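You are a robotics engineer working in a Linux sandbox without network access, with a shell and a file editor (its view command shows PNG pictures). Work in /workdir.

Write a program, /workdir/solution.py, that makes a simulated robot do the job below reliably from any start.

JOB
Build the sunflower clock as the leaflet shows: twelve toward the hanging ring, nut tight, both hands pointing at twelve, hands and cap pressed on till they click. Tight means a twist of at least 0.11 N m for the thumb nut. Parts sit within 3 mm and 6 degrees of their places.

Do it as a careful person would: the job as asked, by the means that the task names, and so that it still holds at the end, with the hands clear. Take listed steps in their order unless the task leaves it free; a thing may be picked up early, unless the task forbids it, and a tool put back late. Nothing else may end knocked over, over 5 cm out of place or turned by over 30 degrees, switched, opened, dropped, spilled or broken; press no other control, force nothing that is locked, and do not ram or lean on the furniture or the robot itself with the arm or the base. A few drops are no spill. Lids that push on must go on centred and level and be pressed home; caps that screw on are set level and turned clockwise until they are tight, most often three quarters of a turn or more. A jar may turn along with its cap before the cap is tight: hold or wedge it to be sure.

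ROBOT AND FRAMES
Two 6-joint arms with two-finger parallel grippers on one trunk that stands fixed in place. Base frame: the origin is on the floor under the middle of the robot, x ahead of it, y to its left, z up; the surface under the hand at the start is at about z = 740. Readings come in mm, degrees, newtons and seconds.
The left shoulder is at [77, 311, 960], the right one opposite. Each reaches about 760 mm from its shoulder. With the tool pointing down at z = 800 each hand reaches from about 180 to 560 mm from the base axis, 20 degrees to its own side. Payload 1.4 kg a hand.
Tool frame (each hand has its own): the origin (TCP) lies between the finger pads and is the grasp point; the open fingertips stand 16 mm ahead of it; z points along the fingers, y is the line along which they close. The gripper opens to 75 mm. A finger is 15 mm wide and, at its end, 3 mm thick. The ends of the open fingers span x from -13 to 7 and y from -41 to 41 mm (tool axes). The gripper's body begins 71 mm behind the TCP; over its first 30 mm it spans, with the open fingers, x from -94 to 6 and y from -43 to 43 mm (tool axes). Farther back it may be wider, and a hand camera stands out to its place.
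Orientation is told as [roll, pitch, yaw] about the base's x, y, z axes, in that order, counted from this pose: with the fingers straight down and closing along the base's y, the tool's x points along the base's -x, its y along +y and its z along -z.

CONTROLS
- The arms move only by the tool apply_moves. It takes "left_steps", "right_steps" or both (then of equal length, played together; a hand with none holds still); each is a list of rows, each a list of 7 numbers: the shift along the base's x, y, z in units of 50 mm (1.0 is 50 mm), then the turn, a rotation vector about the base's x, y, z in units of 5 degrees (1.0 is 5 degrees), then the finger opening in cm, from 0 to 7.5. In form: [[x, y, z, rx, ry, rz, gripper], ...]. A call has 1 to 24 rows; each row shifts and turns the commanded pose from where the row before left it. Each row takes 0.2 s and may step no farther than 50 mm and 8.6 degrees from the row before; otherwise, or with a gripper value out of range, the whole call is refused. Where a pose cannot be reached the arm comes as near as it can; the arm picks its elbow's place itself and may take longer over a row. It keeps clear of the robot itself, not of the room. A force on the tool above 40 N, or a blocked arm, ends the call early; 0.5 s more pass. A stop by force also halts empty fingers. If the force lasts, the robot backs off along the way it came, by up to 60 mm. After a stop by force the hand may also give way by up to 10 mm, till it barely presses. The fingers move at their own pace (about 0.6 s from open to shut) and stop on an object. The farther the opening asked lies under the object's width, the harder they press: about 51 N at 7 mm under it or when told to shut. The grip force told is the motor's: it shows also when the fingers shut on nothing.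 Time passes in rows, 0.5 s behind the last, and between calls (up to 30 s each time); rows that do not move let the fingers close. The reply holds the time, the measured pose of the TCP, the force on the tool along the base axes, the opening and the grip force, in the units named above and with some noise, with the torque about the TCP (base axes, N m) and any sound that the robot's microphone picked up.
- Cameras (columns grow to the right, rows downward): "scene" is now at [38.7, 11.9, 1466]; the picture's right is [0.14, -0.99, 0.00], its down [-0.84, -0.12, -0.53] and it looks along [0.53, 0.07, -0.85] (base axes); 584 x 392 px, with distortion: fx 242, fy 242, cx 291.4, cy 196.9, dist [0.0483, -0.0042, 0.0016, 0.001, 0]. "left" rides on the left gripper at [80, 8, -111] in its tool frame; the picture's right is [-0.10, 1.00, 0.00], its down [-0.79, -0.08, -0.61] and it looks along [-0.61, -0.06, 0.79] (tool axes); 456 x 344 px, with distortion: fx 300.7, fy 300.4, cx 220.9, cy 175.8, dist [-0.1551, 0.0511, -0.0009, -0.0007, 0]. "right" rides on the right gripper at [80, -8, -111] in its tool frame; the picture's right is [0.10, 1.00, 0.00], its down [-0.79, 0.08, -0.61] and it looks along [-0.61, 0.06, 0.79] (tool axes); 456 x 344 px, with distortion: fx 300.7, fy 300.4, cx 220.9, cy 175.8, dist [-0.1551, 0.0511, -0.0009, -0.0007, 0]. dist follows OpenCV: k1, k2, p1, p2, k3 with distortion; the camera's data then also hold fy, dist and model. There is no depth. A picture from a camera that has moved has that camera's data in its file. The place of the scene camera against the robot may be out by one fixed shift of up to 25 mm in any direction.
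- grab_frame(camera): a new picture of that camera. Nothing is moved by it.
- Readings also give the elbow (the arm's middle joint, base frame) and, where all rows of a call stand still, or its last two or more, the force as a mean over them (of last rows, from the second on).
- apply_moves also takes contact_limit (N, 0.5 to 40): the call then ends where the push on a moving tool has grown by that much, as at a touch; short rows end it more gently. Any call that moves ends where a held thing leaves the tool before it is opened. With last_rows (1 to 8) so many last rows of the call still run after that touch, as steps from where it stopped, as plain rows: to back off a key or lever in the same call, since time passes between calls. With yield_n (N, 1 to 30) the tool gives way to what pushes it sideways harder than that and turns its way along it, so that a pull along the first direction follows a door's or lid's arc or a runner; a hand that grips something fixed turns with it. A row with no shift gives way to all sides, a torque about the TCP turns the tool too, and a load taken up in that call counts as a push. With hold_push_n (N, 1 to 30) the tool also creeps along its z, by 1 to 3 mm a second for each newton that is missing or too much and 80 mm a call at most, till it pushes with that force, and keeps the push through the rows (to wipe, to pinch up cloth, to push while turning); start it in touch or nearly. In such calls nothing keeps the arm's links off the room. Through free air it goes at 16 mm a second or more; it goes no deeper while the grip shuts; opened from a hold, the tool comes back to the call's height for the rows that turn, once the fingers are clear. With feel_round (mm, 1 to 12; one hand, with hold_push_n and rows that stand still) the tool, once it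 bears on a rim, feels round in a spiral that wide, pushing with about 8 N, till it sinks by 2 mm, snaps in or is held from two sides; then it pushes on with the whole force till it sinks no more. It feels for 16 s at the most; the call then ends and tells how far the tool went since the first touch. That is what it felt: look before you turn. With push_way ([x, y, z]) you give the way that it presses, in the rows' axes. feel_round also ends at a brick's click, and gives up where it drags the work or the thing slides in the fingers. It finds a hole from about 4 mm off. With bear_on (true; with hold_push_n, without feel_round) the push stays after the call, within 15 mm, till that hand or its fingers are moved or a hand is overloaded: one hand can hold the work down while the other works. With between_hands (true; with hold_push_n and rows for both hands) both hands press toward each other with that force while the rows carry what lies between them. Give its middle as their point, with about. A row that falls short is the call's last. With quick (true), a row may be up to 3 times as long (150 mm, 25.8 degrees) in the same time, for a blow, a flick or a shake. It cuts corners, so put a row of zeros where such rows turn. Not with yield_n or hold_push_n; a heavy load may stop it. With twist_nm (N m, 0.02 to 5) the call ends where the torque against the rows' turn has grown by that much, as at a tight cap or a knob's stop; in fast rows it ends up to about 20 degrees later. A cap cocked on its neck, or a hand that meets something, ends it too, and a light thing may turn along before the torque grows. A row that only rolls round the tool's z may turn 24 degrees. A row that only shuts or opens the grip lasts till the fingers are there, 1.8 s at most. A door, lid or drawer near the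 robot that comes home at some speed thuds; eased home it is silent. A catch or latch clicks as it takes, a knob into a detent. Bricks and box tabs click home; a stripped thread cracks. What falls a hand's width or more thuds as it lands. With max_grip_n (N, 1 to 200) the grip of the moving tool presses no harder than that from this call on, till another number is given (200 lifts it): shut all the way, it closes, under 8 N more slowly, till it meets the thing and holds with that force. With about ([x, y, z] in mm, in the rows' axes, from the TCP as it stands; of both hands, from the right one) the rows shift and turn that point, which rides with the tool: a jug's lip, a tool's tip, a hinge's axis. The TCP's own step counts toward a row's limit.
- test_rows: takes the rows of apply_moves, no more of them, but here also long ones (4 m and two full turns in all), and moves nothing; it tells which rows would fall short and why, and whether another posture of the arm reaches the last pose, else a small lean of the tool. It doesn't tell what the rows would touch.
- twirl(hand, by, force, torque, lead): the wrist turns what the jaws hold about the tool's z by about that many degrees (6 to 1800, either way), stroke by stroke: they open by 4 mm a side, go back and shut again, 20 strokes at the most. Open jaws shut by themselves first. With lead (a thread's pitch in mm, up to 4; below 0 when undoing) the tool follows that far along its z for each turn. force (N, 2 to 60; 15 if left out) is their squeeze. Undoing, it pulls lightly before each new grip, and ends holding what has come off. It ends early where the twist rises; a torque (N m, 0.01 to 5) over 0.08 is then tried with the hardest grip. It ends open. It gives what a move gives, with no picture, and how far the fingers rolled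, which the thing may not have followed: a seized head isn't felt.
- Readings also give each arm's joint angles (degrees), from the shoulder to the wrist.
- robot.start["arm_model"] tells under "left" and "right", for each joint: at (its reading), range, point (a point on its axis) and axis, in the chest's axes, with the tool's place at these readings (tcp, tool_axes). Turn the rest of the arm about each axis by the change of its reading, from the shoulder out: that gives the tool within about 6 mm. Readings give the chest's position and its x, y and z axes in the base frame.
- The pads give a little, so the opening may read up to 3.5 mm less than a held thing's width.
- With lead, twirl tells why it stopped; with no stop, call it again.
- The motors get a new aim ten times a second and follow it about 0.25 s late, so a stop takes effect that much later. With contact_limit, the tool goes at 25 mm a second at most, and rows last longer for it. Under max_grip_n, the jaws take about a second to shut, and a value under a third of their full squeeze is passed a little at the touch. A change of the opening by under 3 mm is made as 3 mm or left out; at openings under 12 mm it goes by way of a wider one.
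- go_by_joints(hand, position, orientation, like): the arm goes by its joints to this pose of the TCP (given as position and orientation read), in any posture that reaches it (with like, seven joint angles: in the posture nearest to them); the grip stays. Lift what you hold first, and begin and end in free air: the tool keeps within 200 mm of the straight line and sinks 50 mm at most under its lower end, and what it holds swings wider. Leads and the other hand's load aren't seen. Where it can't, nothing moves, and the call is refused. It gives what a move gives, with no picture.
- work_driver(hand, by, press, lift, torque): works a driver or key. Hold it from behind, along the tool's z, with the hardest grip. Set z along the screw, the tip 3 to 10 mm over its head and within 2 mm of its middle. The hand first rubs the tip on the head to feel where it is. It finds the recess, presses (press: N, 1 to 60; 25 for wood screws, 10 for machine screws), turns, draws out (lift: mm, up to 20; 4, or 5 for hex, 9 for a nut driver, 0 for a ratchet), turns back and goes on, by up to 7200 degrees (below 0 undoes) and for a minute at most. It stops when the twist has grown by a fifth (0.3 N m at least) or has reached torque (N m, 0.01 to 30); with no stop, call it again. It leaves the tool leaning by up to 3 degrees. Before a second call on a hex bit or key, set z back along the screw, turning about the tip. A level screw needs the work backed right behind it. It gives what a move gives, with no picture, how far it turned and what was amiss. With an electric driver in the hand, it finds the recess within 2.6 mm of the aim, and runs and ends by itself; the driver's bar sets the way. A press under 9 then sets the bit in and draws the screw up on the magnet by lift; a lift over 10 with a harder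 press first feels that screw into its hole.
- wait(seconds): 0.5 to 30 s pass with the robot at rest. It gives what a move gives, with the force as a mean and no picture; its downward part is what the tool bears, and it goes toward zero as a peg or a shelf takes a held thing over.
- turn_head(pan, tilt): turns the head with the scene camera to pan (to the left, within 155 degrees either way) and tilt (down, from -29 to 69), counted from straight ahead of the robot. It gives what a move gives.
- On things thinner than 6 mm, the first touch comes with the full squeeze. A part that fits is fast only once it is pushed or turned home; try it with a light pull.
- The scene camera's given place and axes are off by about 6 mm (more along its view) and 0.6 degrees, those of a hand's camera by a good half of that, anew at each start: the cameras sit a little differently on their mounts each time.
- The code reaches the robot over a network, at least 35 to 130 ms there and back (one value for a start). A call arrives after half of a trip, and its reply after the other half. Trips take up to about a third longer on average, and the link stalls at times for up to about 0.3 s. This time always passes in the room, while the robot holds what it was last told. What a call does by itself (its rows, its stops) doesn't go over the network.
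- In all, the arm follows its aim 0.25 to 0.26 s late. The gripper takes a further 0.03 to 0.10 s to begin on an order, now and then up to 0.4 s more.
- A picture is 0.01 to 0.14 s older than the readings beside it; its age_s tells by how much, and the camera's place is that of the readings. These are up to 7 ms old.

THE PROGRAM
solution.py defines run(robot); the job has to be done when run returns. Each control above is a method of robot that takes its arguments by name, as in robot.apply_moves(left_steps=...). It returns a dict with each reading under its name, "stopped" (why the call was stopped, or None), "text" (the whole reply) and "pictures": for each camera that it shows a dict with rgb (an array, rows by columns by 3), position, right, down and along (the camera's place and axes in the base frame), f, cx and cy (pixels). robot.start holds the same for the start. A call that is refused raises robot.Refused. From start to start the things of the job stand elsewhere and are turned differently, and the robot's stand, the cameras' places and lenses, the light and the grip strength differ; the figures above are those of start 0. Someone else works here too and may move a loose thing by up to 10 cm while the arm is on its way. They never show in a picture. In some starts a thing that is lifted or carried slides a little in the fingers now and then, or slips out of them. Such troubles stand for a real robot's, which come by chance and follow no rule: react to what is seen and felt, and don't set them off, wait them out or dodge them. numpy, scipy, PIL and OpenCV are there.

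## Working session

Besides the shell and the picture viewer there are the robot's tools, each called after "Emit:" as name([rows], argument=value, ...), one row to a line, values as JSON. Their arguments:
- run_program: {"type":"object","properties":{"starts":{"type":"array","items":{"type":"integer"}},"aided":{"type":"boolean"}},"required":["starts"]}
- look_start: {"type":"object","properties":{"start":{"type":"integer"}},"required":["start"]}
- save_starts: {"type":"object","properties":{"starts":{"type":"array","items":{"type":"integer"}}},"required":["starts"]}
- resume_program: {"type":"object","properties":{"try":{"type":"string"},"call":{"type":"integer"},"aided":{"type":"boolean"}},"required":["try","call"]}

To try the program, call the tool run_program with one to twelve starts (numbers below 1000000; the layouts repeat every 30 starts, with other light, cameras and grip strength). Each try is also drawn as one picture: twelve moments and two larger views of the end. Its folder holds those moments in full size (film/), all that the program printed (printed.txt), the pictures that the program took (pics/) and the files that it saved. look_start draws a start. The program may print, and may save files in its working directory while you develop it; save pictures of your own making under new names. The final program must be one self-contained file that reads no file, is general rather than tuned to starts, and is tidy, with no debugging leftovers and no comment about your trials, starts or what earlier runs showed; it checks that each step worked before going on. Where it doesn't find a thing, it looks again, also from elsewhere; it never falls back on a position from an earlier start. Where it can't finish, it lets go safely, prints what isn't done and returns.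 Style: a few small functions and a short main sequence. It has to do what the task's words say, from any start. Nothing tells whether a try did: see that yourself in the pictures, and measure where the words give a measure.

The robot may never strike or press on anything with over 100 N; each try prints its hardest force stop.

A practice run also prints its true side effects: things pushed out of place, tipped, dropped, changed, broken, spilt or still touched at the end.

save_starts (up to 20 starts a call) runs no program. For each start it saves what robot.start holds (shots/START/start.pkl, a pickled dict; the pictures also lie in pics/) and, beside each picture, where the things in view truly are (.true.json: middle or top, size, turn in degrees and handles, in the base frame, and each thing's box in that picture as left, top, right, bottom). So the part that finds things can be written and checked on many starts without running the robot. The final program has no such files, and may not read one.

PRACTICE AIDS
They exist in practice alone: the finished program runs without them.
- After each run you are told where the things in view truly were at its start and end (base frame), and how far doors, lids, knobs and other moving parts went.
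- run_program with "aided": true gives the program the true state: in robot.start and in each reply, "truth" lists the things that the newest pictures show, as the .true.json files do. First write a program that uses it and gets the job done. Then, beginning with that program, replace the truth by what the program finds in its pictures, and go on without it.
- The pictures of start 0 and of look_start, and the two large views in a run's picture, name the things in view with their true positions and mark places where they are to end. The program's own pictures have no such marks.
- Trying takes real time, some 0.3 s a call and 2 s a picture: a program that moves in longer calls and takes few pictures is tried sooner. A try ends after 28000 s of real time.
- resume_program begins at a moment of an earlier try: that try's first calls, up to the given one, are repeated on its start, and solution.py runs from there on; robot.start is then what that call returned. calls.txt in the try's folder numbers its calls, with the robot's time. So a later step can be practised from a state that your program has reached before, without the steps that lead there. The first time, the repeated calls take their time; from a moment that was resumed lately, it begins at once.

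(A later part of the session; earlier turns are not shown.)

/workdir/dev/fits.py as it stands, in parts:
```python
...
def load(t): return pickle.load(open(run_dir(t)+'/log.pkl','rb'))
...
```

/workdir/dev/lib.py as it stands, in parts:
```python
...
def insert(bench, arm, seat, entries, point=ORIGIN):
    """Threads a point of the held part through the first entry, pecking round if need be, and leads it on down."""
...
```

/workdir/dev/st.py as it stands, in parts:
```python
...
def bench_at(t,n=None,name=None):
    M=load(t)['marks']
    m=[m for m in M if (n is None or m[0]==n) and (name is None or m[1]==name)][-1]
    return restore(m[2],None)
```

```bash
cd /workdir; cat dev/traces.py; cat dev/shim.py; cat dev/st.py; ls runs | tail -8; ls runs/051_start198 | head -20
```

```text
ret = lambda r, pre, *a, **k: say("  ->", brief(r))
for _n in "centre_clock set_petal set_face set_nut tuck_in_petals tighten_nut press_on shift fetch set_down drag approach insert lift free_hand".split():
    trace(None, _n)
trace(None, "close_in", ret, before=False, mark=False)
trace(None, "mount")
trace(None, "is_seated", lambda r, pre, b, arm, th, seat: say("  seated", r, th.part.name, gap(b.clock.pose @ seat, FITS[-1]["pose"]), "share", NOW["share"], true_gap(th, b, seat)), before=False, mark=False)
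trace(None, "strays")
trace(None, "stroke", lambda r, pre, b, arm, a, e, h: say("   stroke", e, "tw", arm.twist, "Tz", arm.torque, "lag", arm.aim - arm.joints, "w", arm.width, "F", arm.force, "grip", NOW["reply"].get(arm.side + "_finger_force"), "tip", carry(inv(b.clock.pose) @ arm.pose, TIP), "head", heading(b.clock.pose), [(t["centre"], t["yaw"], t["tilt"]) for t in NOW["truth"] if t["name"] == "thumb nut"]), before=False, mark=False)
trace(Arm, "push", lambda r, pre, arm, f, *a: say("   push", f, arm.clicked, "z", arm.held and (arm.pose @ arm.hold)[2, 3] - STAR, "lag", arm.aim - arm.joints, "F", arm.force), before=False, mark=False)
trace(Arm, "press", lambda r, pre, arm, f, *a: say("   press", f, arm.clicked, "z", arm.held and (arm.pose @ arm.hold)[2, 3] - STAR, "F", arm.force), before=False, mark=False)
trace(Bench, "read_dial", lambda r, pre, b, arm: say("  dial", r, "clock", pp(b.clock.pose)), before=False, mark=False)
trace(Bench, "gather")
trace(Bench, "find_clock", lambda r, pre, b: say("  found clock", pp(b.clock.pose), true_near(b.clock, b.clock.pose)), before=False, mark=False)
_follow = Arm.follow
def follow_(arm, path, rest=1, learn=True):
    _follow(arm, path, rest, learn)
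    if arm.opening == 0 and not arm.held:
        say("   poke tip", carry(arm.pose, TIP), "aimed", carry(arm.pose_at(path[-1], arm.errors), TIP), "F", arm.force)
Arm.follow = follow_
_tighten = tighten_nut
def tighten_nut(b, arm):
    NOW["quiet"] = 1
    try:
        return _tighten(b, arm)
    finally:
        NOW["quiet"] = 0
trace(None, "pick", lambda r, pre, b, th, arm, tool: say("  picked at", carry(inv(th.pose) @ arm.pose, TIP), "w", arm.width, "F", arm.force), before=False, mark=False)
trace(Bench, "sight_clock", lambda r, pre, b, arm, *a, **k: NOW.get("quiet") or say("  clock", pp(b.clock.pose), "d", gap(pre["clock"], b.clock.pose), "tilt", tilt(b.clock.pose), "share", NOW["share"], true_near(b.clock, b.clock.pose)), before=False, mark=False)
trace(Bench, "learn_errors", lambda r, pre, b, arm, *a, **k: say("  errors", arm.errors, "clock", pp(b.clock.pose), "tilt", tilt(b.clock.pose)), before=False, mark=False)
trace(Bench, "sight", lambda r, pre, b, arm, th: say("  sight", brief(th), NOW["share"]), before=False, mark=False)
_lower = lower
def lower(*a, **k):
    NOW["quiet"] = 1
    try:
        r = _lower(*a, **k)
        say("  lower ->", r)
        return r
    finally:
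        NOW["quiet"] = 0
trace(Bench, "sight_hold", lambda r, pre, b, arm, *a, **k: say("  hold", np.r_[arm.hold[:3, 3]], "d", gap(pre["holds"][b.arms.index(arm)], arm.hold), "share", NOW["share"], "at", pp(arm.pose @ arm.hold), "tilt", tilt(arm.pose @ arm.hold), true_near(arm.held, arm.pose @ arm.hold)), before=False, mark=False)
trace(Bench, "locate", lambda r, pre, b, arm, th: say("  located", brief(th), "tilt", tilt(th.pose), true_near(th, th.pose)), before=False, mark=False)
trace(Bench, "survey", lambda r, pre, b, *a, **k: say("survey missing", [p.name for p in LOOSE if b.missing(p)], "tray", pp(b.tray), "clock", pp(b.clock.pose), *[brief(t) for t in b.loose]), before=False, mark=False)
trace(Arm, "find_fingers", lambda r, pre, arm: say("  mount", gap(arm.told_mount, arm.mount), NOW["share"]), before=False, mark=False)
trace(Arm, "edge", lambda r, pre, arm, point, shift, turn=0: say("     edge", np.array2string(shift, precision=2), turn * 1.0, "z", carry(arm.pose, point)[2] - STAR, "sh", NOW["share"], "lag", arm.aim - arm.joints, "F", arm.force), before=False, mark=False)
_run = run


def run(robot):
    robot = Spy(robot)
    t0 = time.time()
    try:
        if "main" in globals():
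            main(restore(RESUME, robot) if RESUME else Bench(robot))
        else:
            if RESUME:
                Bench.__init__ = lambda self, robot: (vars(self).update(vars(restore(RESUME, robot))), NOW.update(bench=self))[0]
                Bench.calibrate = lambda self: None
                for n, done in (("set_petals", FACE), ("set_face", FACE), ("screw_on_nut", HOUR), ("centre_clock", FACE)):
                    globals()[n] = lambda b, f=globals()[n], done=done: b.is_on(done) or f(b)
                Bench.find_clock = lambda b, f=Bench.find_clock: b.is_on(FACE) or f(b)
                globals()["press_on"] = lambda b, part, seat, f=press_on: b.is_on(part) or f(b, part, seat)
            _run(robot)
    except Exception:
        say(traceback.format_exc())
        print(traceback.format_exc()[-700:])
    finally:
        if NOW["bench"] and NOW["bench"].clock.pose is not None:
            MARKS.append((NOW["n"], "end", state(NOW["bench"])))
        dump()
        print("calls", NOW["n"], "sim", NOW["t"], "real", round(time.time() - t0), "cpu", round(time.process_time()))


# ---------------------------------------------------------------- development shim
import pickle, time, os, traceback, base64, zlib
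np.set_printoptions(precision=1, suppress=True, linewidth=200)
LOG, FITS, MARKS = [], [], []
NOW = {"t": 0.0, "n": 0, "pic": 0, "truth": [], "bench": None, "loud": True}
ALL_PARTS = {p.name: p for p in (BACK, PETAL, FACE, NUT, HOUR, MINUTE, CAP)}
ALL_PARTS.update(side=CAP_ON_SIDE, top=CAP_ON_TOP)
part_key = lambda p: next(k for k, v in ALL_PARTS.items() if v is p)
RESUME = None
TRUE_NAMES = {"petal": "wooden petal", "face": "seed face", "cap": "end cap"}


def shape_name(shape):
    for k, v in globals().items():
        if v is shape:
            return k
    for w in range(-3, 80):
        if fingers(w) is shape:
            return f"fingers({w})"


class Spy:
    def __init__(self, robot):
        self.real, self.start, self.Refused = robot, robot.start, robot.Refused

    def __getattr__(self, name):
        if name.startswith("__") or name == "real":

        def call(**kw):
            r = getattr(self.real, name)(**kw)
            NOW["n"] += 1
            NOW["t"] = r.get("t", NOW["t"])
            NOW["reply"] = r
            if r.get("pictures"):
                NOW["pic"] = NOW["n"]
                NOW["truth"] = r.get("truth", [])
            b = NOW["bench"]
            LOG.append((NOW["n"], name, kw, {k: v for k, v in r.items() if k != "pictures"},
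                        b and [(a.aim.copy(), a.errors.copy()) for a in b.arms]))
            extra = [l for l in r["text"].split("\n") if l and not l.startswith(("left_", "right_", "chest", "head", "t:")) and "joints allow" not in l and "stops so far" not in l]
            if extra and name != "grab_frame":
                say("   >>", name, " | ".join(extra)[:300])
            return r
        return call


Arm.force = property(lambda arm: np.array(NOW["reply"].get(arm.side + "_wrist_force", [0, 0, 0])))


def say(*a):
    line = " ".join(str(x) for x in [f"[{NOW['n']} {NOW['t']:.0f}s]", *[round(float(x), 2) if isinstance(x, (float, np.floating)) else x for x in a]])
    with open("say.txt", "a") as f:
        f.write(line + "\n")


def pp(P):
    return np.r_[P[:3, 3], heading(P)]


def true_near(thing, pose):
    t = [t for t in NOW["truth"] if t["name"] == TRUE_NAMES.get(thing.part.name, thing.part.name)]
    if not t:
        return ""
    t = min(t, key=lambda t: norm(np.array(t["centre"]) - pose[:3, 3]))
    return f"true {t['centre']} {t['yaw']} tilt {t['tilt']}"


def true_gap(thing, b, seat):
    """true offset of the part's middle from where the seat would put it, in the seat's axes"""
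    c = [t for t in NOW["truth"] if t["name"] == "clock back"]
    t = [t for t in NOW["truth"] if t["name"] == TRUE_NAMES.get(thing.part.name, thing.part.name)]
    if not c or not t:
        return ""
    goal = frame((*c[0]["centre"][:2], STAR), c[0]["yaw"] + 90) @ frame((-12, 0, 0)) @ seat
    t = min(t, key=lambda t: norm(np.array(t["centre"]) - goal[:3, 3]))
    mid = (thing.part.shape.points.max(0) + thing.part.shape.points.min(0)) / 2
    return f"TRUE {carry(inv(goal), t['centre']) - mid} yaw {wrap(t['yaw'] + (0 if thing.part is PETAL else 90) - heading(goal)):.0f} tilt {t['tilt']}"


def state(b):
    things = [b.clock, *b.loose, *b.mounted]
    idx = lambda t: ([i for i, u in enumerate(things) if u is t] + [None])[0]
    return pickle.dumps(dict(
        bench={k: v for k, v in vars(b).items() if k not in ("robot", "arms", "clock", "loose", "mounted", "gone", "way", "failed_ways")},
        things=[{**vars(t), "part": part_key(t.part)} for t in things], nloose=len(b.loose),
        arms=[{**{k: v for k, v in vars(a).items() if k not in ("robot", "picture")}, "held": idx(a.held)} for a in b.arms], n=NOW["n"], t=NOW["t"]))


def restore(blob, robot):
    d = pickle.loads(blob)
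    b = Bench.__new__(Bench)
    vars(b).update(d["bench"], robot=robot, gone=[], way=None, failed_ways=[])
    things = []
    for t in d["things"]:
        th = Thing(ALL_PARTS[t["part"]], t["pose"])
        vars(th).update({k: v for k, v in t.items() if k != "part"})
        things.append(th)
    b.clock, b.loose, b.mounted = things[0], things[1:1 + d["nloose"]], things[1 + d["nloose"]:]
    for t in b.mounted:
        t.pose = next((s for s in SLOTS if np.allclose(s, t.pose)), t.pose)
    b.arms = []
    for a in d["arms"]:
        arm = Arm.__new__(Arm)
        vars(arm).update(a, robot=robot, picture=None, held=None if a["held"] is None else things[a["held"]])
        b.arms.append(arm)
    NOW["n"], NOW["t"], NOW["bench"] = d["n"], d["t"], b
    return b


def dump():
    pickle.dump(dict(log=LOG, fits=FITS, marks=MARKS), open("log.pkl", "wb"))


def brief(x):
    if isinstance(x, Thing):
        return f"{part_key(x.part)}{pp(x.pose)}"
    if isinstance(x, Arm):
        return x.side[0].upper()
    if isinstance(x, Part):
        return x.name
    if isinstance(x, Plan):
        return f"{x.kind} {x.arm.side[0].upper()} tool{pp(x.tool @ FLIP)} lean {tilt(x.tool @ FLIP):.0f} to{pp(x.target)}"
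    if isinstance(x, np.ndarray):
        return str(pp(x) if x.shape == (4, 4) else x)
    if isinstance(x, (tuple, list)):
        return "(" + " ".join(brief(y) for y in x) + ")"
    if isinstance(x, (float, np.floating)):
        return f"{x:.2f}"
    if isinstance(x, Bench) or callable(x):
        return ""
    return str(x)


def trace(owner, name, after=None, before=True, mark=True):
    ns = globals() if owner is None else None
    f = ns.get(name) if ns else getattr(owner, name, None)
    if f is None:
        return

    @functools.wraps(f)
    def g(*a, **k):
        if mark and NOW["bench"] and NOW["bench"].clock.pose is not None:
            MARKS.append((NOW["n"], name, state(NOW["bench"])))
        if before:
            say(name, *[brief(x) for x in a])
        pre = NOW["bench"] and dict(clock=NOW["bench"].clock.pose, holds=[x.hold for x in NOW["bench"].arms])
        try:
            r = f(*a, **k)
        except Missed as e:
            if not getattr(e, "told", 0):
                say("  MISSED in", name, e)
                e.told = 1
            raise
        if after:
            after(r, pre, *a, **k)
        return r
    if ns:
        ns[name] = g
    else:
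        setattr(owner, name, g)


_fit = fit


def fit(view, shape, guess, slack, reaches=(12, 8, 5, 3, 2, 2), axes=np.eye(4), first_step=np.zeros(3)):
    pose, share = _fit(view, shape, guess, slack, reaches, axes, first_step)
    views = [view]
    FITS.append(dict(n=NOW["pic"], views=[(getattr(v, "number", None), v.pose.copy(), [(shape_name(s), p.copy()) for s, p in v.things]) for v in views],
                     shape=shape_name(shape), guess=guess.copy(), slack=slack, reaches=reaches, axes=axes, pose=pose, share=share))
    NOW["share"] = share
    return pose, share


_fit_round = fit_round


def fit_round(*a, **k):
    r = _fit_round(*a, **k)
    NOW["share"] = r[1]
    FITS.append({**next(f for f in FITS[::-1] if f["pose"] is r[0]), "chosen": 1})
    return r


_view = View.__init__


def _view_init(self, *a, **k):
    _view(self, *a, **k)
    self.number = NOW["pic"]


View.__init__ = _view_init
_bench = Bench.__init__


def _bench_init(self, robot):
    _bench(self, robot)
    NOW["bench"] = self


Bench.__init__ = _bench_init
import sys;sys.path.insert(0,'/workdir/dev')
from fits import *
def bench_at(t,n=None,name=None):
    M=load(t)['marks']
    m=[m for m in M if (n is None or m[0]==n) and (name is None or m[1]==name)][-1]
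    return restore(m[2],None)
050_start192
050_start194
050_start196
050_start198
050_start199
051_start183
051_start190
051_start198
calls.txt
film
film.png
log.pkl
pics
printed.txt
say.txt
solution.py
```

```bash
cd /workdir; cat src/b_shapes.py; sed -n 1,135p src/a_geometry.py
```

```text
# ---------------------------------------------------------------- shapes of the parts

class Shape:
    """A body made of convex solids, each given as (colour, corner points)."""

    def __init__(self, solids, spacing=2.0):
        self.solids = solids
        self.colours = np.array([colour for colour, _ in solids])
        self.points = np.vstack([points for _, points in solids])
        self.radius = norm(self.points, axis=1).max()
        hulls = [ConvexHull(points) for _, points in solids]
        planes = [np.unique(hull.equations.round(5), axis=0) for hull in hulls]
        self.first = np.cumsum([0] + [len(p) for p in planes[:-1]])
        self.planes = np.vstack(planes).astype(np.float32)
        self.marks = np.array([[*mark, k] for k, hull in enumerate(hulls) for mark in edge_marks(hull, spacing)])

    def cast(self, eye, rays):
        """Distance and colour of the first solid that each ray meets, in the shape's own axes."""
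        normals = self.planes[:, :3]
        slope = rays.astype(np.float32) @ normals.T
        slope[slope == 0] = 1e-9
        reach = -(normals @ eye + self.planes[:, 3]).astype(np.float32) / slope
        enter = np.maximum.reduceat(np.where(slope < 0, reach, 0), self.first, axis=1)
        leave = np.minimum.reduceat(np.where(slope > 0, reach, np.inf), self.first, axis=1)
        enter[enter >= leave] = np.inf
        return enter.min(1), self.colours[enter.argmin(1)]


def edge_marks(hull, spacing):
    """Points along a solid's edges, each with the edge's direction and its two faces' normals."""
    for i, neighbours in enumerate(hull.neighbors):
        for j in neighbours[neighbours > i]:
            one, other = hull.equations[[i, j], :3]
            if one @ other < 0.9999:
                a, b = hull.points[np.intersect1d(hull.simplices[i], hull.simplices[j])]
                count = max(1, round(norm(b - a) / spacing))
                for share in (np.arange(count) + 0.5) / count:
                    yield [*(a + share * (b - a)), *unit(b - a), *one, *other]


def slab(half_outline, low, high, yaw=0.0):
    """A prism whose outline is mirrored in its x axis."""
    corners = [(x, y * s, z) for x, y in half_outline for s in (1, -1) for z in (low, high)]
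    return carry(frame(yaw=yaw), np.unique(corners, axis=0))


def box(*ranges):
    return np.array(list(itertools.product(*ranges)), float)


def lathe(*profile, sides=24):
    angles = np.arange(sides) * 2 * np.pi / sides
    return np.array([(r * np.cos(a), r * np.sin(a), z) for r, z in profile for a in angles])


def clock_hand(colour, blade, bore):
    return Shape([(colour, lathe((9, 0), (9, 8.5), (8.5, 9))), (colour, slab(blade, 0, 3)),
                  ("hole", lathe((bore, 8.9), (bore, 9.05), sides=12))], 1.5)


@functools.cache
def fingers(opening):
    levels = [(16, -2, 0, 3.0), (-10.5, -27, 0.4, 7.5), (-55, -69, 22, 26)]
    solids = []
    for s in (1, -1):
        rings = [[(x, s * (opening / 2 + y), z) for x, y in ((far, inner), (6, inner), (6, outer), (far, inner + 1))]
                 for z, far, inner, outer in levels]
        solids += [("dark", np.array(rings[0] + rings[1])), ("dark", np.array(rings[1] + rings[2]))]
    return Shape(solids)


PALM = Shape([("palm", box((-94, 10), (-70, 70), (-110, -60)))], 50)
TRAY = Shape([("grey", box((-170, 170), (-420, 420), (TABLE - BOARD, 0)))], 8)
ROUND_TRAY = Shape([("leaflet", box((180, 400), (-235, 235), (0, 300))),
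                    ("counter", box((-400, 400), (-900, -585), (0, 220)))], 500)
STAND = Shape([("stand", box((0, 172), (-700, 700), (0, 895)))], 500)

# The clock's origin is the middle of the star's top, with x toward the hanging ring.
STAR = BOARD + 24
RING = np.array([135.0, 0, -3])
SLOTS = [frame(yaw=22.5 + 45 * k) @ frame((85, 0, 0)) for k in range(8)]
FACE_SEAT, NUT_SEAT, HOUR_SEAT, MINUTE_SEAT, CAP_SEAT = (frame((0, 0, z)) for z in (10, 28, 38.7, 50, 59))
BACK_SHAPE = Shape(
    [("foot", lathe((87, -24), (87, -5.5), sides=32)), ("orange", lathe((98.1, -5.5), (98.1, 0), sides=48)),
     ("green", np.vstack([slab([(33.15, 11.15)], 0, 7.35, 22.5 + 45 * k) for k in range(8)])),
     ("boss", box((-7.8, 7.8), (-7.8, 7.8), (7.35, 23))), ("metal", lathe((4.3, 23), (4.3, 38.7), sides=12)),
     ("metal", lathe((3, 38.7), (3, 50), sides=12)), ("metal", lathe((2, 50), (2, 66), sides=12))]
    + [("orange", slab([(125, 0), (113, 12.4), (102, 20.2), (90, 26.5)], -5.5, 0, 45 * k)) for k in range(8)]
    + [("green", slab([(34.9, 2.4), (59.15, 16.07)], 0, 7.35, 45 * k)) for k in range(8)], 2.5)
PETAL_SHAPE = Shape([
    ("yellow", slab([(-50, 9.85), (-21.6, 6.7)], 0, 10)),
    ("yellow", slab([(-21.6, 11.4), (-8.9, 19.5), (7.9, 22.4), (25.7, 18.4), (40.1, 9), (50, 0)], 0, 10))])
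FACE_SHAPE = Shape([("brown", lathe((66, 0), (66, 5), sides=64)), ("brown", lathe((18, 5), (18, 18))),
                    ("hole", box((-8.4, 8.4), (-8.4, 8.4), (17.9, 18.05)))])
NUT_SHAPE = Shape([("brass", lathe((13.3, 0), (14, 0.7), (14, 8.3), (13.3, 9), sides=32)),
                   ("hole", lathe((5, 8.9), (5, 9.05), sides=16))])
HOUR_SHAPE = clock_hand("green", [(6, 2.9), (24.3, 6), (40, 0)], 3.2)
MINUTE_SHAPE = clock_hand("white", [(6, 3), (38, 4), (60, 0)], 2.2)
CAP_SHAPE = Shape([("red", lathe((7.4, 0), (7.5, 9.2), (4, 12)))], 1.5)
LYING_CAP_SHAPE = Shape([("red", carry(frame((-6, 0, 7.5), pitch=90), CAP_SHAPE.points))], 1.5)

# yaws: the turns to look for; hold: where the fingertips go to grip it; turns: how the hand may stand to it;
# lean: how far the hand may lean as it sets it;
# entries: the heights over its seat at which it has to find its way in, each with the aim that this takes
Part = namedtuple("Part", "name shape colour yaws width hold turns lean entries upright", defaults=[True])
ALL_ROUND, SQUARE, ALONG, ORIGIN = range(0, 360, 15), (0, 90, 180, 270), (0, 180, 155, 205), np.zeros(3)
BACK = Part("clock back", BACK_SHAPE, "green", range(0, 45, 5), 21, (0, 0, 11), SQUARE, 45, [(0, 0)])
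PETAL = Part("petal", PETAL_SHAPE, "yellow", ALL_ROUND, 45, (8, 0, 0), (180, 0), 30, [(7.35, 0.6), (2.5, 0.6)])
FACE = Part("face", FACE_SHAPE, "brown", [0], 36, (0, 0, 5), ALL_ROUND, 45, [(56, 2), (13, 0.5)])
NUT = Part("thumb nut", NUT_SHAPE, "brass", [0], 28, ORIGIN, [0], 20, [(38, 1.2), (11.7, 0.6)])
HOUR = Part("hour hand", HOUR_SHAPE, "green", ALL_ROUND, 18, ORIGIN, ALONG, 20, [(27.3, 0.6), (11.3, 0.4)])
MINUTE = Part("minute hand", MINUTE_SHAPE, "white", range(0, 360, 10), 18, ORIGIN, ALONG, 20, [(16, 0.4)])
CAP = Part("cap", CAP_SHAPE, "red", [0], 15, ORIGIN, [0], 20, [(7, 0.4)])
CAP_ON_SIDE = CAP._replace(shape=LYING_CAP_SHAPE, turns=(0, 180), upright=False)
CAP_ON_TOP = CAP._replace(upright=False)
"""Builds the sunflower clock: petals, face, thumb nut, hour hand, minute hand, cap.

Lengths are in mm and angles in degrees; a pose is a 4 x 4 matrix in the base frame.
"""
import contextlib
import functools
import itertools
from collections import namedtuple
from operator import itemgetter

import cv2
import numpy as np
from numpy.linalg import inv, norm
from scipy.ndimage import gaussian_filter1d
from scipy.spatial import ConvexHull
from scipy.spatial.transform import Rotation

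TABLE, BOARD = 740.0, 749.0
SIDES = {"left": 1, "right": -1}
second = itemgetter(1)


class Missed(Exception):
    """A step did not work out as it should."""


# ---------------------------------------------------------------- poses and joints

def frame(place=(0, 0, 0), yaw=0.0, pitch=0.0, roll=0.0):
    cy, cp, cr = np.cos(np.radians([yaw, pitch, roll]))
    sy, sp, sr = np.sin(np.radians([yaw, pitch, roll]))
    return np.array([[cy * cp, cy * sp * sr - sy * cr, cy * sp * cr + sy * sr, place[0]],
                     [sy * cp, sy * sp * sr + cy * cr, sy * sp * cr - cy * sr, place[1]],
                     [-sp, cp * sr, cp * cr, place[2]], [0, 0, 0, 1]])


FLIP = frame(pitch=180)
TIP = np.array([2.0, 0, 16])  # middle of the fingertips in the tool frame


def carry(pose, points):
    return np.asarray(points) @ pose[:3, :3].T + pose[:3, 3]


def raised(pose, height):
    return frame((0, 0, height)) @ pose


def level(pose, height):
    return frame((*pose[:2, 3], height), heading(pose))


def unit(vectors):
    return vectors / norm(vectors, axis=-1, keepdims=True)


def wrap(angle, period=360):
    return (angle + period / 2) % period - period / 2


def bearing(vector):
    return np.degrees(np.arctan2(vector[1], vector[0]))


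def heading(pose):
    return bearing(pose[:2, 0])


def tilt(pose):
    return np.degrees(np.arccos(np.clip(pose[2, 2], -1, 1)))


def apart(a, b):
    return norm(a[:2, 3] - b[:2, 3])


def nudge(pose, change):
    """The pose shifted and turned (rotation vector) along its own axes."""
    step = frame(change[:3])
    step[:3, :3] = Rotation.from_rotvec(change[3:], degrees=True).as_matrix()
    return pose @ step


def gap(a, b):
    """The change that nudges pose a into pose b."""
    step = inv(a) @ b
    return np.r_[step[:3, 3], Rotation.from_matrix(step[:3, :3]).as_rotvec(degrees=True)]


def between(a, b, share):
    return nudge(a, share * gap(a, b))


def swung(pose, pivot, place):
    """The pose turned about a pivot till it lies in line with a place."""
    turn = frame(pivot)
    turn[:3, :3] = Rotation.align_vectors([place - pivot], [pose[:3, 3] - pivot])[0].as_matrix()
    return turn @ frame(-pivot) @ pose


def shoulder(side):
    return np.array([60.0, 300 * SIDES[side], 960])


def tool_pose(side, q):
    """Joints: swing, shoulder, elbow, wrist pitch, wrist roll, spin."""
    return (frame(shoulder(side), q[0]) @ frame((20, 0, 0), pitch=q[1]) @ frame((0, 0, 264), pitch=q[2] - 90)
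            @ frame((245, 0, 60), pitch=q[3] - 90) @ frame((0, 0, -74), roll=q[4]) @ frame(yaw=q[5])
            @ frame((-44, 0, -166.3)) @ FLIP)


def joints_for(side, pose):
    """The joints that give a tool pose. The arm is never quite stretched: it falls short instead."""
    wrist = carry(pose, (-44, 0, -166.3)) - shoulder(side)
    swing = bearing(wrist)
    turn = frame(yaw=-swing) @ pose @ FLIP
    pitch = np.arctan2(turn[0, 2], turn[2, 2])
    roll, spin = -np.arcsin(turn[1, 2]), np.arctan2(turn[1, 0], turn[1, 1])
    fore, up = np.hypot(245, 60), wrist[2] + 74 * np.cos(pitch)
    out = min(norm(wrist[:2]) - 20 + 74 * np.sin(pitch), np.sqrt(max(501 ** 2 - up ** 2, 0)))
    bend = np.arccos(np.clip((out ** 2 + up ** 2 - 264 ** 2 - fore ** 2) / (2 * 264 * fore), -1, 1))
    lift = np.arctan2(out, up) - np.arctan2(fore * np.sin(bend), 264 + fore * np.cos(bend))
    elbow = bend + np.arctan2(60, 245)
    return np.r_[swing, np.degrees([lift, elbow, pitch - lift - elbow + np.pi, roll, spin])]


def joint_margin(q):
    """How many degrees the joint nearest to its limit has left."""
    return min(q[1] + 20, q[2] - 43, 160 - q[2], 85 - abs(q[3]), 80 - abs(q[4]), 112 - abs(q[5]))


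def rates(function, at):
    """The Jacobian of a function."""
    base = function(at)
    return np.column_stack([(function(at + 1e-3 * e) - base) * 1e3 for e in np.eye(len(at))])
```

```bash
cd /workdir; n=$(grep -n "set_face" runs/051_start198/say.txt | head -1 | cut -d: -f1); sed -n "$n,+75p" runs/051_start198/say.txt | cut -c1-200
```

```text
[577 670s] set_face 
[580 676s]   clock [446.7  46.4 773.3   2.7] d [ 2.  -1.2  0.4  0.1 -0.2  0.6] tilt 0.19 share 0.82 true [454.0, 44.0, 794.0] -88.0 tilt 0
[580 676s]   errors [-0.3  0.3  0.  -4.9 -0.5 -0.5 -0.1 -0.7 -2.2] clock [446.7  46.1 773.2   2.7] tilt 0.1
[580 676s]   located clock back[446.7  46.1 773.2   2.7] tilt 0.1 true [454.0, 44.0, 794.0] -88.0 tilt 0
[580 676s] fetch  face[ 626.  -127.5  749.8    0.1] [446.7  46.1 783.2   2.7]
[583 680s]   located face[ 627.5 -130.7  747.1    0.7] tilt 0.43 true [626.0, -131.0, 758.0] -90.0 tilt 0
[583 680s]   -> set R tool[ 620.6 -132.5  768.9   16. ] lean 33 to[446.7  46.1 783.2   2.7]
[583 680s] lift  face[ 627.5 -130.7  747.1    0.7] R [ 620.6 -132.5  768.9 -164. ]
[585 682s]   sight face[ 629.8 -129.3  747.1    1.3] 0.99
[586 684s]      edge [  3.55   1.1  -18.91] 0.0 z -17.09 sh 0.99 lag [ 0.   1.6 -0.3 -1.1  0.8  0.8] F [-5.1 -1.5  1.8]
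[587 685s]      edge [3.52 1.6  0.  ] 0.0 z -17.44 sh 0.99 lag [ 0.   1.3  0.3 -1.7  0.8  0.8] F [-9.  -2.8  2.8]
[588 686s]      edge [1.68 0.76 0.  ] 0.0 z -16.33 sh 0.99 lag [ 0.   1.4 -0.2 -1.2  0.5  0.8] F [-5.8 -1.5  1.8]
[589 687s]      edge [-0.69 -0.74  0.  ] 0.0 z -15.98 sh 0.99 lag [ 0.   1.5 -0.2  0.9 -0.3  0.6] F [-3.7 -0.9  1.7]
[590 688s]      edge [-1.02 -0.09  0.  ] 0.0 z -16.41 sh 0.99 lag [-0.1  1.5 -0.1  1.2  0.5  0.7] F [-0.6 -1.4  1.3]
[591 689s]      edge [ 0  0 -5] 0.0 z -17.42 sh 0.99 lag [ 0.   1.9  0.3 -1.5  0.4  0.5] F [-6.8 -1.5  2.7]
[592 690s]      edge [ 0  0 -5] 0.0 z -17.55 sh 0.99 lag [-0.   2.3  0.  -1.2  0.4  0.6] F [-7.5 -3.   4.6]
[593 690s]      edge [ 0  0 -5] 0.0 z -17.64 sh 0.99 lag [-0.   2.7 -0.  -1.1  0.5  0.6] F [-7.7 -2.6  4.2]
[594 692s]   picked at [7.6 2.  8. ] w 34.6 F [-10.4  -2.5   4.9]
[595 692s]   hold [12.7  0.  18.4] d [ 0.4  0.2 -0.8 -0.  -0.   0. ] share 0.94 at [ 629.7 -128.9  747.     1.5] tilt 0.41 true [627.0, -130.0, 758.0] -89.0 tilt 0
[599 698s]   hold [12.7 -0.  18.6] d [ 0.1 -0.  -0.1  0.1 -0.  -0.1] share 0.95 at [437.3  25.7 839.3   2. ] tilt 1.9 true [436.0, 23.0, 848.0] -89.0 tilt 2
[601 700s]      edge [-3.73 -1.15 -8.47] 0.0 z 73.85 sh 0.95 lag [ 0.1  1.7 -0.1  0.7  0.7 -0.7] F [-0.4 -0.6  1.3]
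[602 701s]      edge [-1.99  0.13 -1.68] 0.0 z 70.86 sh 0.95 lag [ 0.1  1.7 -0.   0.6  0.2 -0.7] F [-0.5 -1.   0.6]
[603 702s]      edge [ 0.59  0.24 -8.69] 0.0 z 63.1 sh 0.95 lag [-0.1  1.8 -0.  -1.3 -0.1 -0.6] F [-0.7 -0.2  1.7]
[604 703s]      edge [  1.24  -0.47 -10.93] 0.0 z 62.93 sh 0.95 lag [-0.   3.   0.1 -1.6 -0.5 -0.6] F [-3.7 -3.1  5.7]
[606 706s]      edge [-0.81 -1.3  -9.16] 0.0 z 75.17 sh 0.95 lag [ 0.1  1.6  0.1 -1.4 -0.5  0.5] F [-0.5 -0.4  1.3]
[607 707s]      edge [-0.8   0.85 -3.  ] 0.0 z 74.49 sh 0.95 lag [-0.   1.8 -0.  -1.   0.5  0.4] F [-0.9  0.4  2.5]
[608 708s]      edge [-1.62 -1.17 -2.32] 0.0 z 68.87 sh 0.95 lag [0.  1.4 0.1 0.8 0.5 0.4] F [-0.5 -0.8  0.5]
[609 708s]      edge [-0.55 -0.56 -6.7 ] 0.0 z 63.8 sh 0.95 lag [-0.   1.6  0.  -1.3  0.5  0.4] F [-2.7 -1.1  2.3]
[610 710s]      edge [  0.08  -0.04 -11.63] 0.0 z 59.73 sh 0.95 lag [ 0.   2.4 -0.  -1.   0.5  0.5] F [-3.4 -3.1  4. ]
[612 712s]      edge [ -0.59  -0.21 -10.1 ] 0.0 z 70.76 sh 0.95 lag [ 0.   0.9  0.3 -1.4  0.6 -0.5] F [-1.8 -2.1  1.8]
[613 713s]      edge [ 0.07  0.54 -8.6 ] 0.0 z 61.6 sh 0.95 lag [-0.   1.   0.1 -1.4  0.6 -0.4] F [-2.1 -2.2  1.8]
[614 714s]      edge [-0.07 -0.38 -9.44] 0.0 z 59.99 sh 0.95 lag [ 0.1  1.9  0.2 -1.  -0.3 -0.4] F [-6.4 -6.3  3. ]
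[615 715s]      edge [-3.62 -2.   -7.83] 0.0 z 57.12 sh 0.95 lag [ 0.   2.3  0.4  0.8  0.7 -0.5] F [-5.2 -5.9  3.5]
[616 716s]      edge [-4.27 -2.66 -4.95] 0.0 z 55.57 sh 0.95 lag [ 0.   2.7  0.1  1.6  0.9 -0.3] F [-4.1 -4.1  4.5]
[618 718s]      edge [-2.6  -0.91 -9.42] 0.0 z 70.81 sh 0.95 lag [0.1 1.1 0.1 0.4 0.5 0.5] F [-1.3 -1.8  0.9]
[619 719s]      edge [-0.25  1.13 -8.64] 0.0 z 59.75 sh 0.95 lag [ 0.   0.9  0.1 -1.6  0.2  0.5] F [-2.1 -1.2  0.6]
[620 720s]      edge [1.9  1.21 0.  ] 0.0 z 60.63 sh 0.95 lag [-0.1  0.9 -0.  -1.5 -0.4  0.5] F [-2.8 -2.2  1.4]
[621 721s]      edge [ 0.39 -0.56 -8.45] 0.0 z 55.65 sh 0.95 lag [-0.   1.4 -0.  -0.9 -0.5  0.5] F [-1.5 -1.4  2.5]
[622 722s]      edge [-1.77 -3.01 -3.48] 0.0 z 55.54 sh 0.95 lag [ 0.   1.9  0.   0.9 -0.8  0.4] F [-1.1 -1.5  4.2]
[623 723s]      edge [-1.88 -2.55 -3.36] 0.0 z 55.42 sh 0.95 lag [-0.1  2.3  0.   1.2 -0.7  0.4] F [-2.7 -3.   5. ]
[624 724s]      edge [-1.46 -2.86 -3.25] 0.0 z 55.32 sh 0.95 lag [ 0.1  2.6  0.1  1.2 -0.9  0.4] F [-4.  -3.9  4.9]
[626 726s]      edge [  0.64  -2.41 -10.54] 0.0 z 74.96 sh 0.95 lag [-0.1  1.4  0.2 -1.3 -1.   0.7] F [-0.2  0.   2.1]
[627 727s]      edge [ 0.55 -1.9  -2.8 ] 0.0 z 72.31 sh 0.95 lag [-0.1  1.4 -0.  -1.1 -0.6  0.7] F [-2.  -1.3  1.7]
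[628 728s]      edge [  0.13  -1.44 -10.15] 0.0 z 60.43 sh 0.95 lag [-0.1  1.3  0.  -1.2 -0.6  0.7] F [-2.4 -1.   0.7]
[629 729s]      edge [ 1.05  0.08 -8.27] 0.0 z 56.8 sh 0.95 lag [ 0.   1.6  0.  -0.9 -0.8  0.7] F [-3.3 -2.9  3.1]
[630 730s]      edge [-1.75 -1.97 -4.63] 0.0 z 56.56 sh 0.95 lag [-0.   2.2  0.   0.6 -0.6  0.6] F [-4.5 -3.9  4. ]
[631 731s]      edge [-1.65 -1.71 -4.4 ] 0.0 z 56.46 sh 0.95 lag [ 0.   2.7  0.   0.9 -0.6  0.6] F [-4.8 -4.7  3.6]
[633 734s]      edge [-0.98 -1.06 -6.97] 0.0 z 73.92 sh 0.95 lag [-0.   1.3  0.1 -1.   0.5 -0.5] F [-1.1 -1.2  1.7]
[634 734s]      edge [-0.57 -1.64 -1.74] 0.0 z 71.4 sh 0.95 lag [ 0.   1.3 -0.   0.8 -0.4 -0.5] F [-2.3 -1.7  0.8]
[635 736s]      edge [-0.41 -0.42 -9.23] 0.0 z 62.48 sh 0.95 lag [ 0.1  1.3  0.1 -1.1 -0.5 -0.5] F [-1.8 -1.3  1.9]
[636 736s]      edge [ -0.55   0.26 -10.3 ] 0.0 z 54.35 sh 0.95 lag [-0.   1.5  0.  -1.1  0.5 -0.5] F [-2.  -1.9  1.9]
[637 737s]      edge [-0.63 -0.59 -2.17] 0.0 z 54.15 sh 0.95 lag [ 0.   1.8 -0.   0.7  0.5 -0.5] F [-1.  -0.6  3.2]
[638 738s]      edge [ -0.73  -0.47 -11.98] 0.0 z 47.23 sh 0.95 lag [-0.   2.1  0.1 -0.1  0.6 -0.5] F [-3.8 -4.4  4.1]
[639 739s]      edge [-3.91 -3.83 -5.05] 0.0 z 43.81 sh 0.95 lag [-0.   2.2  0.2  1.4 -0.2 -0.3] F [-4.4 -5.7  3. ]
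[640 740s]      edge [-3.84 -3.67 -1.63] 0.0 z 42.36 sh 0.95 lag [-0.   2.2  0.2  2.1 -0.1 -0.2] F [-4.8 -5.9  2.5]
[641 741s]      edge [-4.02 -3.73 -0.18] 0.0 z 42.35 sh 0.95 lag [-0.   2.2  0.   2.3 -0.2 -0.2] F [-3.7 -4.2  2. ]
[642 742s]      edge [-3.7  -4.04 -0.17] 0.0 z 42.25 sh 0.95 lag [ 0.   2.2 -0.   2.3 -0.4 -0.1] F [-4.5 -5.7  2. ]
[643 743s]      edge [-3.69 -4.05 -7.07] 0.0 z 40.71 sh 0.95 lag [-0.1  2.8  0.1  1.8 -0.4  0. ] F [-5.2 -4.6  4.9]
[645 746s]      edge [ 0.69  0.42 -6.08] 0.0 z 69.99 sh 0.95 lag [ 0.1  0.9  0.2 -1.8 -0.2  0.6] F [-3.9 -3.6  0.8]
[646 747s]      edge [1.16 2.42 0.  ] 0.0 z 71.95 sh 0.95 lag [-0.   0.9 -0.1 -1.2  0.6  0.4] F [-1.7  0.4  1.5]
[647 748s]      edge [-1.63 -0.97  0.  ] 0.0 z 71.83 sh 0.95 lag [-0.   0.9  0.   0.8  0.6  0.4] F [-2.3 -1.8  0.8]
[648 749s]      edge [-0.99 -1.51  0.  ] 0.0 z 70.64 sh 0.95 lag [ 0.   0.9 -0.   0.7 -0.3  0.4] F [-2.9 -2.1  0.9]
[649 750s]      edge [ 0.51  0.42 -8.49] 0.0 z 64.17 sh 0.95 lag [-0.   1.3  0.  -1.1 -0.4  0.4] F [-1.  -0.6  1.4]
[650 751s]      edge [-0.33 -0.42 -2.02] 0.0 z 62.94 sh 0.95 lag [ 0.   1.3  0.  -0.7 -0.4  0.4] F [-3.  -2.7  1.2]
[651 752s]      edge [-1.57 -1.23 -0.78] 0.0 z 59.81 sh 0.95 lag [-0.1  1.2 -0.1  0.9  0.5  0.4] F [-0.4 -0.7  0.3]
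[652 753s]      edge [-0.26 -0.76 -7.65] 0.0 z 51.6 sh 0.95 lag [ 0.1  1.1  0.1 -1.5 -0.4  0.4] F [-3.3 -2.2  1.1]
[653 754s]      edge [ 0.65  0.85 -9.45] 0.0 z 48.54 sh 0.95 lag [-0.   1.7  0.  -0.7  0.4  0.4] F [-2.  -1.   2.2]
[654 754s]      edge [-3.33 -3.43 -6.39] 0.0 z 48.23 sh 0.95 lag [ 0.   2.4 -0.   1.1 -0.2  0.4] F [-2.8 -2.3  3.4]
[656 757s]      edge [ 2.42 -2.84 -8.95] 0.0 z 71.04 sh 0.95 lag [-0.2  1.   0.1 -1.2 -1.   0.5] F [-1.7 -1.9  1.7]
[657 758s]      edge [ 2.74 -2.46  0.  ] 0.0 z 71.83 sh 0.95 lag [-0.1  1.   0.  -1.1 -0.7  0.5] F [-2.5 -3.2  1.2]
[658 759s]      edge [ 0.23 -1.11 -9.67] 0.0 z 62.15 sh 0.95 lag [-0.   1.2  0.  -1.2 -0.8  0.5] F [-3.2 -3.3  1.2]
[659 760s]      edge [ 1.03 -0.62 -9.99] 0.0 z 55.69 sh 0.95 lag [ 0.   1.5 -0.  -0.9 -0.8  0.5] F [-1.5 -1.3  1.5]
[660 761s]      edge [-0.89 -1.77 -3.52] 0.0 z 48.46 sh 0.95 lag [-0.   1.1  0.1  0.3 -0.7  0.5] F [-3.2 -4.2  1.2]
[661 762s]      edge [ 1.03 -0.05 -6.29] 0.0 z 46.21 sh 0.95 lag [ 0.   1.5 -0.  -0.9 -0.7  0.5] F [-2.1 -2.   2.2]
[662 763s]      edge [-1.28 -1.48 -4.04] 0.0 z 46.22 sh 0.95 lag [ 0.1  2.1 -0.   0.6 -0.5  0.5] F [ 0.2 -0.4  4.7]
[663 764s]      edge [-2.01 -0.63 -4.05] 0.0 z 45.9 sh 0.95 lag [-0.   2.5  0.1  0.7  0.7  0.5] F [-5.  -4.8  4.4]
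```

```bash
cd /workdir; n=$(grep -n "set_face" runs/051_start198/say.txt | head -1 | cut -d: -f1); sed -n "$((n+76)),+70p" runs/051_start198/say.txt | cut -c1-190 | grep -v "edge" | head -50; ls runs/051_start198/pics | sed -n '/_right/p' | tr '\n' ' ' | cut -c1-1800
```

```text
[670 772s]   MISSED in set_face the face did not go over the pin
[670 772s] free_hand  L
[672 774s] free_hand  R
[673 776s] set_down R [ 629.8 -129.3  747.1    1.3]
[680 788s] set_face 
[680 788s] strays 
[685 797s]   clock [403.9  79.8 771.1   0.2] d [-41.2  35.6  -2.   -0.1  -1.6  -2.5] tilt 1.69 share 0.81 true [414.0, 79.0, 793.0] -90.0 tilt 2
[685 797s]   seated False petal [ 3.4 -0.5 -0.2 -0.8  1.6  0.1] share 0.93 TRUE [ 1.5 -0.1  0. ] yaw -2 tilt 2
[685 797s]   seated True petal [ 1.1  1.1  0.1 -1.4 -0.8  0.6] share 0.89 TRUE [ 1.2  1.1 -2. ] yaw 0 tilt 2
[685 797s]   seated False petal [ 3.6 -0.2  0.3  0.6  1.3 -0.7] share 0.84 TRUE [ 2.8 -0.4  1. ] yaw -0 tilt 2
[685 797s]   seated True petal [ 0.6 -0.3  0.1  0.  -1.1 -0.1] share 0.88 TRUE [ 1.2 -1.1  1. ] yaw -0 tilt 2
[685 797s]   seated True petal [-0.5 -0.7  0.1  0.8 -0.7 -0.8] share 0.9 TRUE [-0.3 -0.6  0. ] yaw -2 tilt 2
[685 797s]   seated True petal [-0.8 -0.4 -0.4  1.  -0.  -0.1] share 0.89 TRUE [-0.7 -0.3 -2. ] yaw 0 tilt 2
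[685 797s]   seated True petal [-0.3  0.5  0.2 -1.9  3.8  1.9] share 0.84 TRUE [ 0.2  0.7 -4. ] yaw 0 tilt 2
[685 797s]   seated True petal [ 0.1  2.  -0.8 -1.1 -0.1  2. ] share 0.9 TRUE [ 0.1  1.6 -4. ] yaw 2 tilt 2
[690 807s]   clock [403.8  80.9 771.3   0.5] d [-0.1  1.1  0.1  0.   0.3  0.3] tilt 1.43 share 0.7 true [414.0, 79.0, 793.0] -90.0 tilt 2
[690 807s]   seated True petal [ 1.7 -0.7 -0.1 -0.7  0.3 -0.8] share 0.96 TRUE [ 1.5 -0.1  0. ] yaw -2 tilt 2
[690 807s]   seated True petal [ 1.7 -0.7  0.2 -1.3 -0.2 -1.1] share 0.84 TRUE [ 2.8 -0.4  1. ] yaw -0 tilt 2
[693 811s]   clock [404.   81.2 772.6   0.5] d [ 0.2  0.3  1.4  0.1 -0.3  0.1] tilt 1.78 share 0.78 true [414.0, 79.0, 793.0] -90.0 tilt 2
[693 811s]   errors [-0.3  0.4  0.2 -4.7 -0.3 -0.6 -0.  -0.6 -1.9] clock [403.4  79.6 772.3   0.5] tilt 1.25
[693 811s]   located clock back[403.4  79.6 772.3   0.5] tilt 1.25 true [414.0, 79.0, 793.0] -90.0 tilt 2
[693 811s] fetch  face[ 641.9 -130.3  756.6    0.9] [403.2  79.6 782.3   0.5]
[696 815s]   located face[ 636.  -131.3  745.5    4.3] tilt 0.27 true [636.0, -132.0, 758.0] -86.0 tilt 0
[696 815s]   -> set R tool[ 627.6 -134.2  766.8   19.4] lean 40 to[403.2  79.6 782.3   0.5]
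[696 815s] lift  face[ 636.  -131.3  745.5    4.3] R [ 627.6 -134.2  766.8 -160.6]
[698 818s]   sight face[ 637.3 -131.7  746.1    4.4] 0.98
[707 827s]   picked at [5.  0.7 8.9] w 34.6 F [-5.3 -1.5  4.7]
[708 827s]   hold [11.7 -0.2 19.2] d [ 0.1 -0.6 -1.2  0.1  0.1 -0.1] share 0.79 at [ 637.  -131.7  746.1    4.4] tilt 0.11 true [636.0, -131.0, 758.0] -86.0 tilt 0
[712 833s]   hold [11.8 -0.2 19.3] d [-0.  -0.  -0.1  0.2 -0.  -0.1] share 0.77 at [398.8  82.  852.1   0.9] tilt 3.64 true [395.0, 83.0, 861.0] -89.0 tilt 4
[720 842s] insert  R [ 0.  0. 10.  0.] ((13 0.50))
[743 854s]   lower -> True
[744 856s] mount  R [ 0.  0. 10.  0.]
[747 859s]   clock [401.9  78.6 771.8   0.4] d [-0.6 -0.3  0.5  0.  -0.3 -0.5] tilt 1.32 share 0.9 true [414.0, 79.0, 793.0] -90.0 tilt 2
[747 859s]   seated True face [ 0.6  0.8  0.3  0.1 -0.3 -0.7] share 0.94 TRUE [ 0.  1. -1.] yaw 0 tilt 2
[747 859s] set_nut 
[747 859s] fetch  thumb nut[502.8 424.6 748.6   0.1] [401.2  78.7 799.8   0.4]
[752 869s]   located thumb nut[500.9 422.3 746.   14.6] tilt 0.06 true [500.0, 421.0, 753.0] -162.0 tilt 0
[752 869s]   -> set L tool[500.2 422.1 762.8  14.6] lean 10 to[401.2  78.7 799.8 -29.6]
[752 869s] lift  thumb nut[500.9 422.3 746.   14.6] L [ 500.2  422.1  762.8 -165.4]
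000_right.json 000_right.png 023_right.json 023_right.png 029_right.json 029_right.png 033_right.json 033_right.png 036_right.json 036_right.png 040_right.json 040_right.png 076_right.json 076_right.png 078_right.json 078_right.png 089_right.json 089_right.png 1095_right.json 1095_right.png 1097_right.json 1097_right.png 1104_right.json 1104_right.png 1107_right.json 1107_right.png 1109_right.json 1109_right.png 1117_right.json 1117_right.png 1129_right.json 1129_right.png 1131_right.json 1131_right.png 1138_right.json 1138_right.png 1142_right.json 1142_right.png 1144_right.json 1144_right.png 1146_right.json 1146_right.png 1148_right.json 1148_right.png 1150_right.json 1150_right.png 1152_right.json 1152_right.png 1154_right.json 1154_right.png 1156_right.json 1156_right.png 1158_right.json 1158_right.png 1160_right.json 1160_right.png 1162_right.json 1162_right.png 1164_right.json 1164_right.png 1166_right.json 1166_right.png 1168_right.json 1168_right.png 1170_right.json 1170_right.png 1172_right.json 1172_right.png 1174_right.json 1174_right.png 1176_right.json 1176_right.png 1178_right.json 1178_right.png 1180_right.json 1180_right.png 1182_right.json 1182_right.png 1184_right.json 1184_right.png 1186_right.json 1186_right.png 1199_right.json 1199_right.png 1201_right.json 1201_right.png 1209_right.json 1209_right.png 1219_right.json 1219_right.png 1221_right.json 1221_right.png 1228_right.json 1228_right.png 1232_right.json 1232_right.png 1234_right.json 1234_right.png 1236_right.json 1236_right.png 1238_right.json 1238_right.png 123_right.json 123_right.png 1240_right.json 1240_right.png 1242_right.json 1242_right.png 1244_right.json 1244_right.png 1246_right.json 1246_right.png 1248_right.json 1248_right.png 1250_right.json 1250_right.png 1252_right.json 1252_r
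```

```bash
cd /workdir/dev; cat fits.py | head -30; cat > /tmp/q.py <<'EOF'
import sys;sys.path.insert(0,'/workdir/dev')
from st import *
L=load('051_start198')['log']
for n,name,kw,r,a in L:
    if 595<=n<=601 or 708<=n<=713:
        print(n,name,len(kw.get('right_steps',[])),np.round(r.get('right_position',0),0),np.round(r.get('right_joint angles',0),1), 'aim',a[1][0], 'F', r.get('right_wrist_force'))
b=bench_at('051_start198',None,'lift') if 0 else None
M=load('051_start198')['marks']
print([(m[0],m[1]) for m in M if 570<m[0]<720])
EOF
python3 /tmp/q.py
```

```text
"""fits.py try [n ...|a-b] [shape=NAME] [s=2] [cols=3] [crop=0] : overlay of the last fit(s) in each picture"""
import sys,glob;sys.path.insert(0,'/workdir/dev')
from util import *
import lib
from lib import *
def run_dir(t): return (glob.glob(f'/workdir/runs/{t}') or glob.glob(f'/workdir/runs/{t}*'))[0]
def load(t): return pickle.load(open(run_dir(t)+'/log.pkl','rb'))
_g={}
def pic_file(t,number):
    d=run_dir(t);L=_g.setdefault(t,None) or load(t);_g[t]=L
    ns=[l[0] for l in L['log'] if l[1]=='grab_frame']
    fs=sorted(glob.glob(f'{d}/pics/*.png'),key=lambda f:int(f.split('/')[-1].split('_')[0]))[-len(ns):]
    return fs[ns.index(number)]
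def view_of(t,number,pose,things):
    d=run_dir(t);L=_g.setdefault(t,None) or load(t);_g[t]=L
    f=pic_file(t,number);cam=f[:-4].split('_')[-1];p=loadpic(f)
    if cam=='scene' or not L['marks']: g=white_balance(p)
    else: g=[a for a in pickle.loads(L['marks'][-1][2])['arms'] if a['side']==cam][0]['gains']
    return View(p,g,pose,[(eval(s),P) for s,P in things])
if __name__=='__main__':
    t=sys.argv[1];opt=dict(s='2',cols='3',crop='0',shape='',all='');ns=[]
    for a in sys.argv[2:]:
        if '=' in a: k,v=a.split('=');opt[k]=v
        elif '-' in a: ns+=range(int(a.split('-')[0]),int(a.split('-')[1])+1)
        else: ns.append(int(a))
    F=[f for f in load(t)['fits'] if (not ns or f['n'] in ns) and opt['shape'] in f['shape']]
    if not opt['all']:
        best={}
        for f in F:
            k=f['n'],f['shape']
595 grab_frame 0 0 0 aim [16.3 71.4 49.7 30.1  1.   1.2] F None
596 apply_moves 5 [ 630. -133.  770.] [16.3 68.7  0.  47.9 33.3 89.6 -0.7] aim [16.3 66.  47.2 33.7  1.   1.2] F [3.7, 1.3, -3.7]
597 apply_moves 15 [439.  12. 853.] [ 43.   37.6   0.   85.8  29.6 105.4  20.1] aim [ 43.2  38.8  83.7  27.3 -14.2 -21.5] F [-4.8, -6.6, -1.5]
598 go_by_joints 0 [441.  14. 855.] [ 43.   37.7   0.   85.4  29.4 105.5  20.2] aim [ 43.2  38.8  83.7  27.3 -14.2 -21.5] F [-5.2, -7.0, -0.5]
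599 grab_frame 0 0 0 aim [ 43.2  38.8  83.7  27.3 -14.2 -21.5] F None
600 apply_moves 4 [453.  34. 868.] [ 43.   38.5   0.   82.   28.2 103.6  21.2] aim [ 43.3  39.8  81.   26.6 -13.  -21.8] F [-4.3, -4.8, 0.4]
601 apply_moves 2 [452.  33. 861.] [ 42.9  39.2   0.   82.1  28.2 103.1  21.1] aim [ 43.   40.9  82.   28.9 -12.5 -21.8] F [-0.4, -0.6, 1.3]
708 grab_frame 0 0 0 aim [15.  65.8 64.  14.7  5.1  2.9] F None
709 apply_moves 5 [ 632. -136.  767.] [15.1 62.5  0.  63.8 17.  85.6 -3.6] aim [15.  60.1 62.6 17.9  5.1  2.9] F [0.6, 0.0, -3.6]
710 apply_moves 16 [400.  68. 865.] [ 52.3  32.7   0.   95.4  15.9 112.5  27.4] aim [ 52.2  33.2  96.1  14.5 -23.5 -28.4] F [0.3, 0.8, 2.2]
711 go_by_joints 0 [400.  68. 865.] [ 52.3  32.7   0.   95.4  15.9 112.5  27.6] aim [ 52.2  33.2  96.1  14.5 -23.5 -28.4] F [0.3, 1.3, 1.3]
712 grab_frame 0 0 0 aim [ 52.2  33.2  96.1  14.5 -23.5 -28.4] F None
713 apply_moves 3 [402.  68. 862.] [ 52.3  33.1   0.   95.4  15.5 112.6  27.2] aim [ 52.   34.4  94.4  14.3 -23.7 -26.6] F [-4.0, -3.8, 1.1]
[(571, 'strays'), (577, 'set_face'), (580, 'fetch'), (583, 'lift'), (670, 'free_hand'), (672, 'free_hand'), (673, 'set_down'), (680, 'set_face'), (680, 'strays'), (693, 'fetch'), (696, 'lift')]
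```

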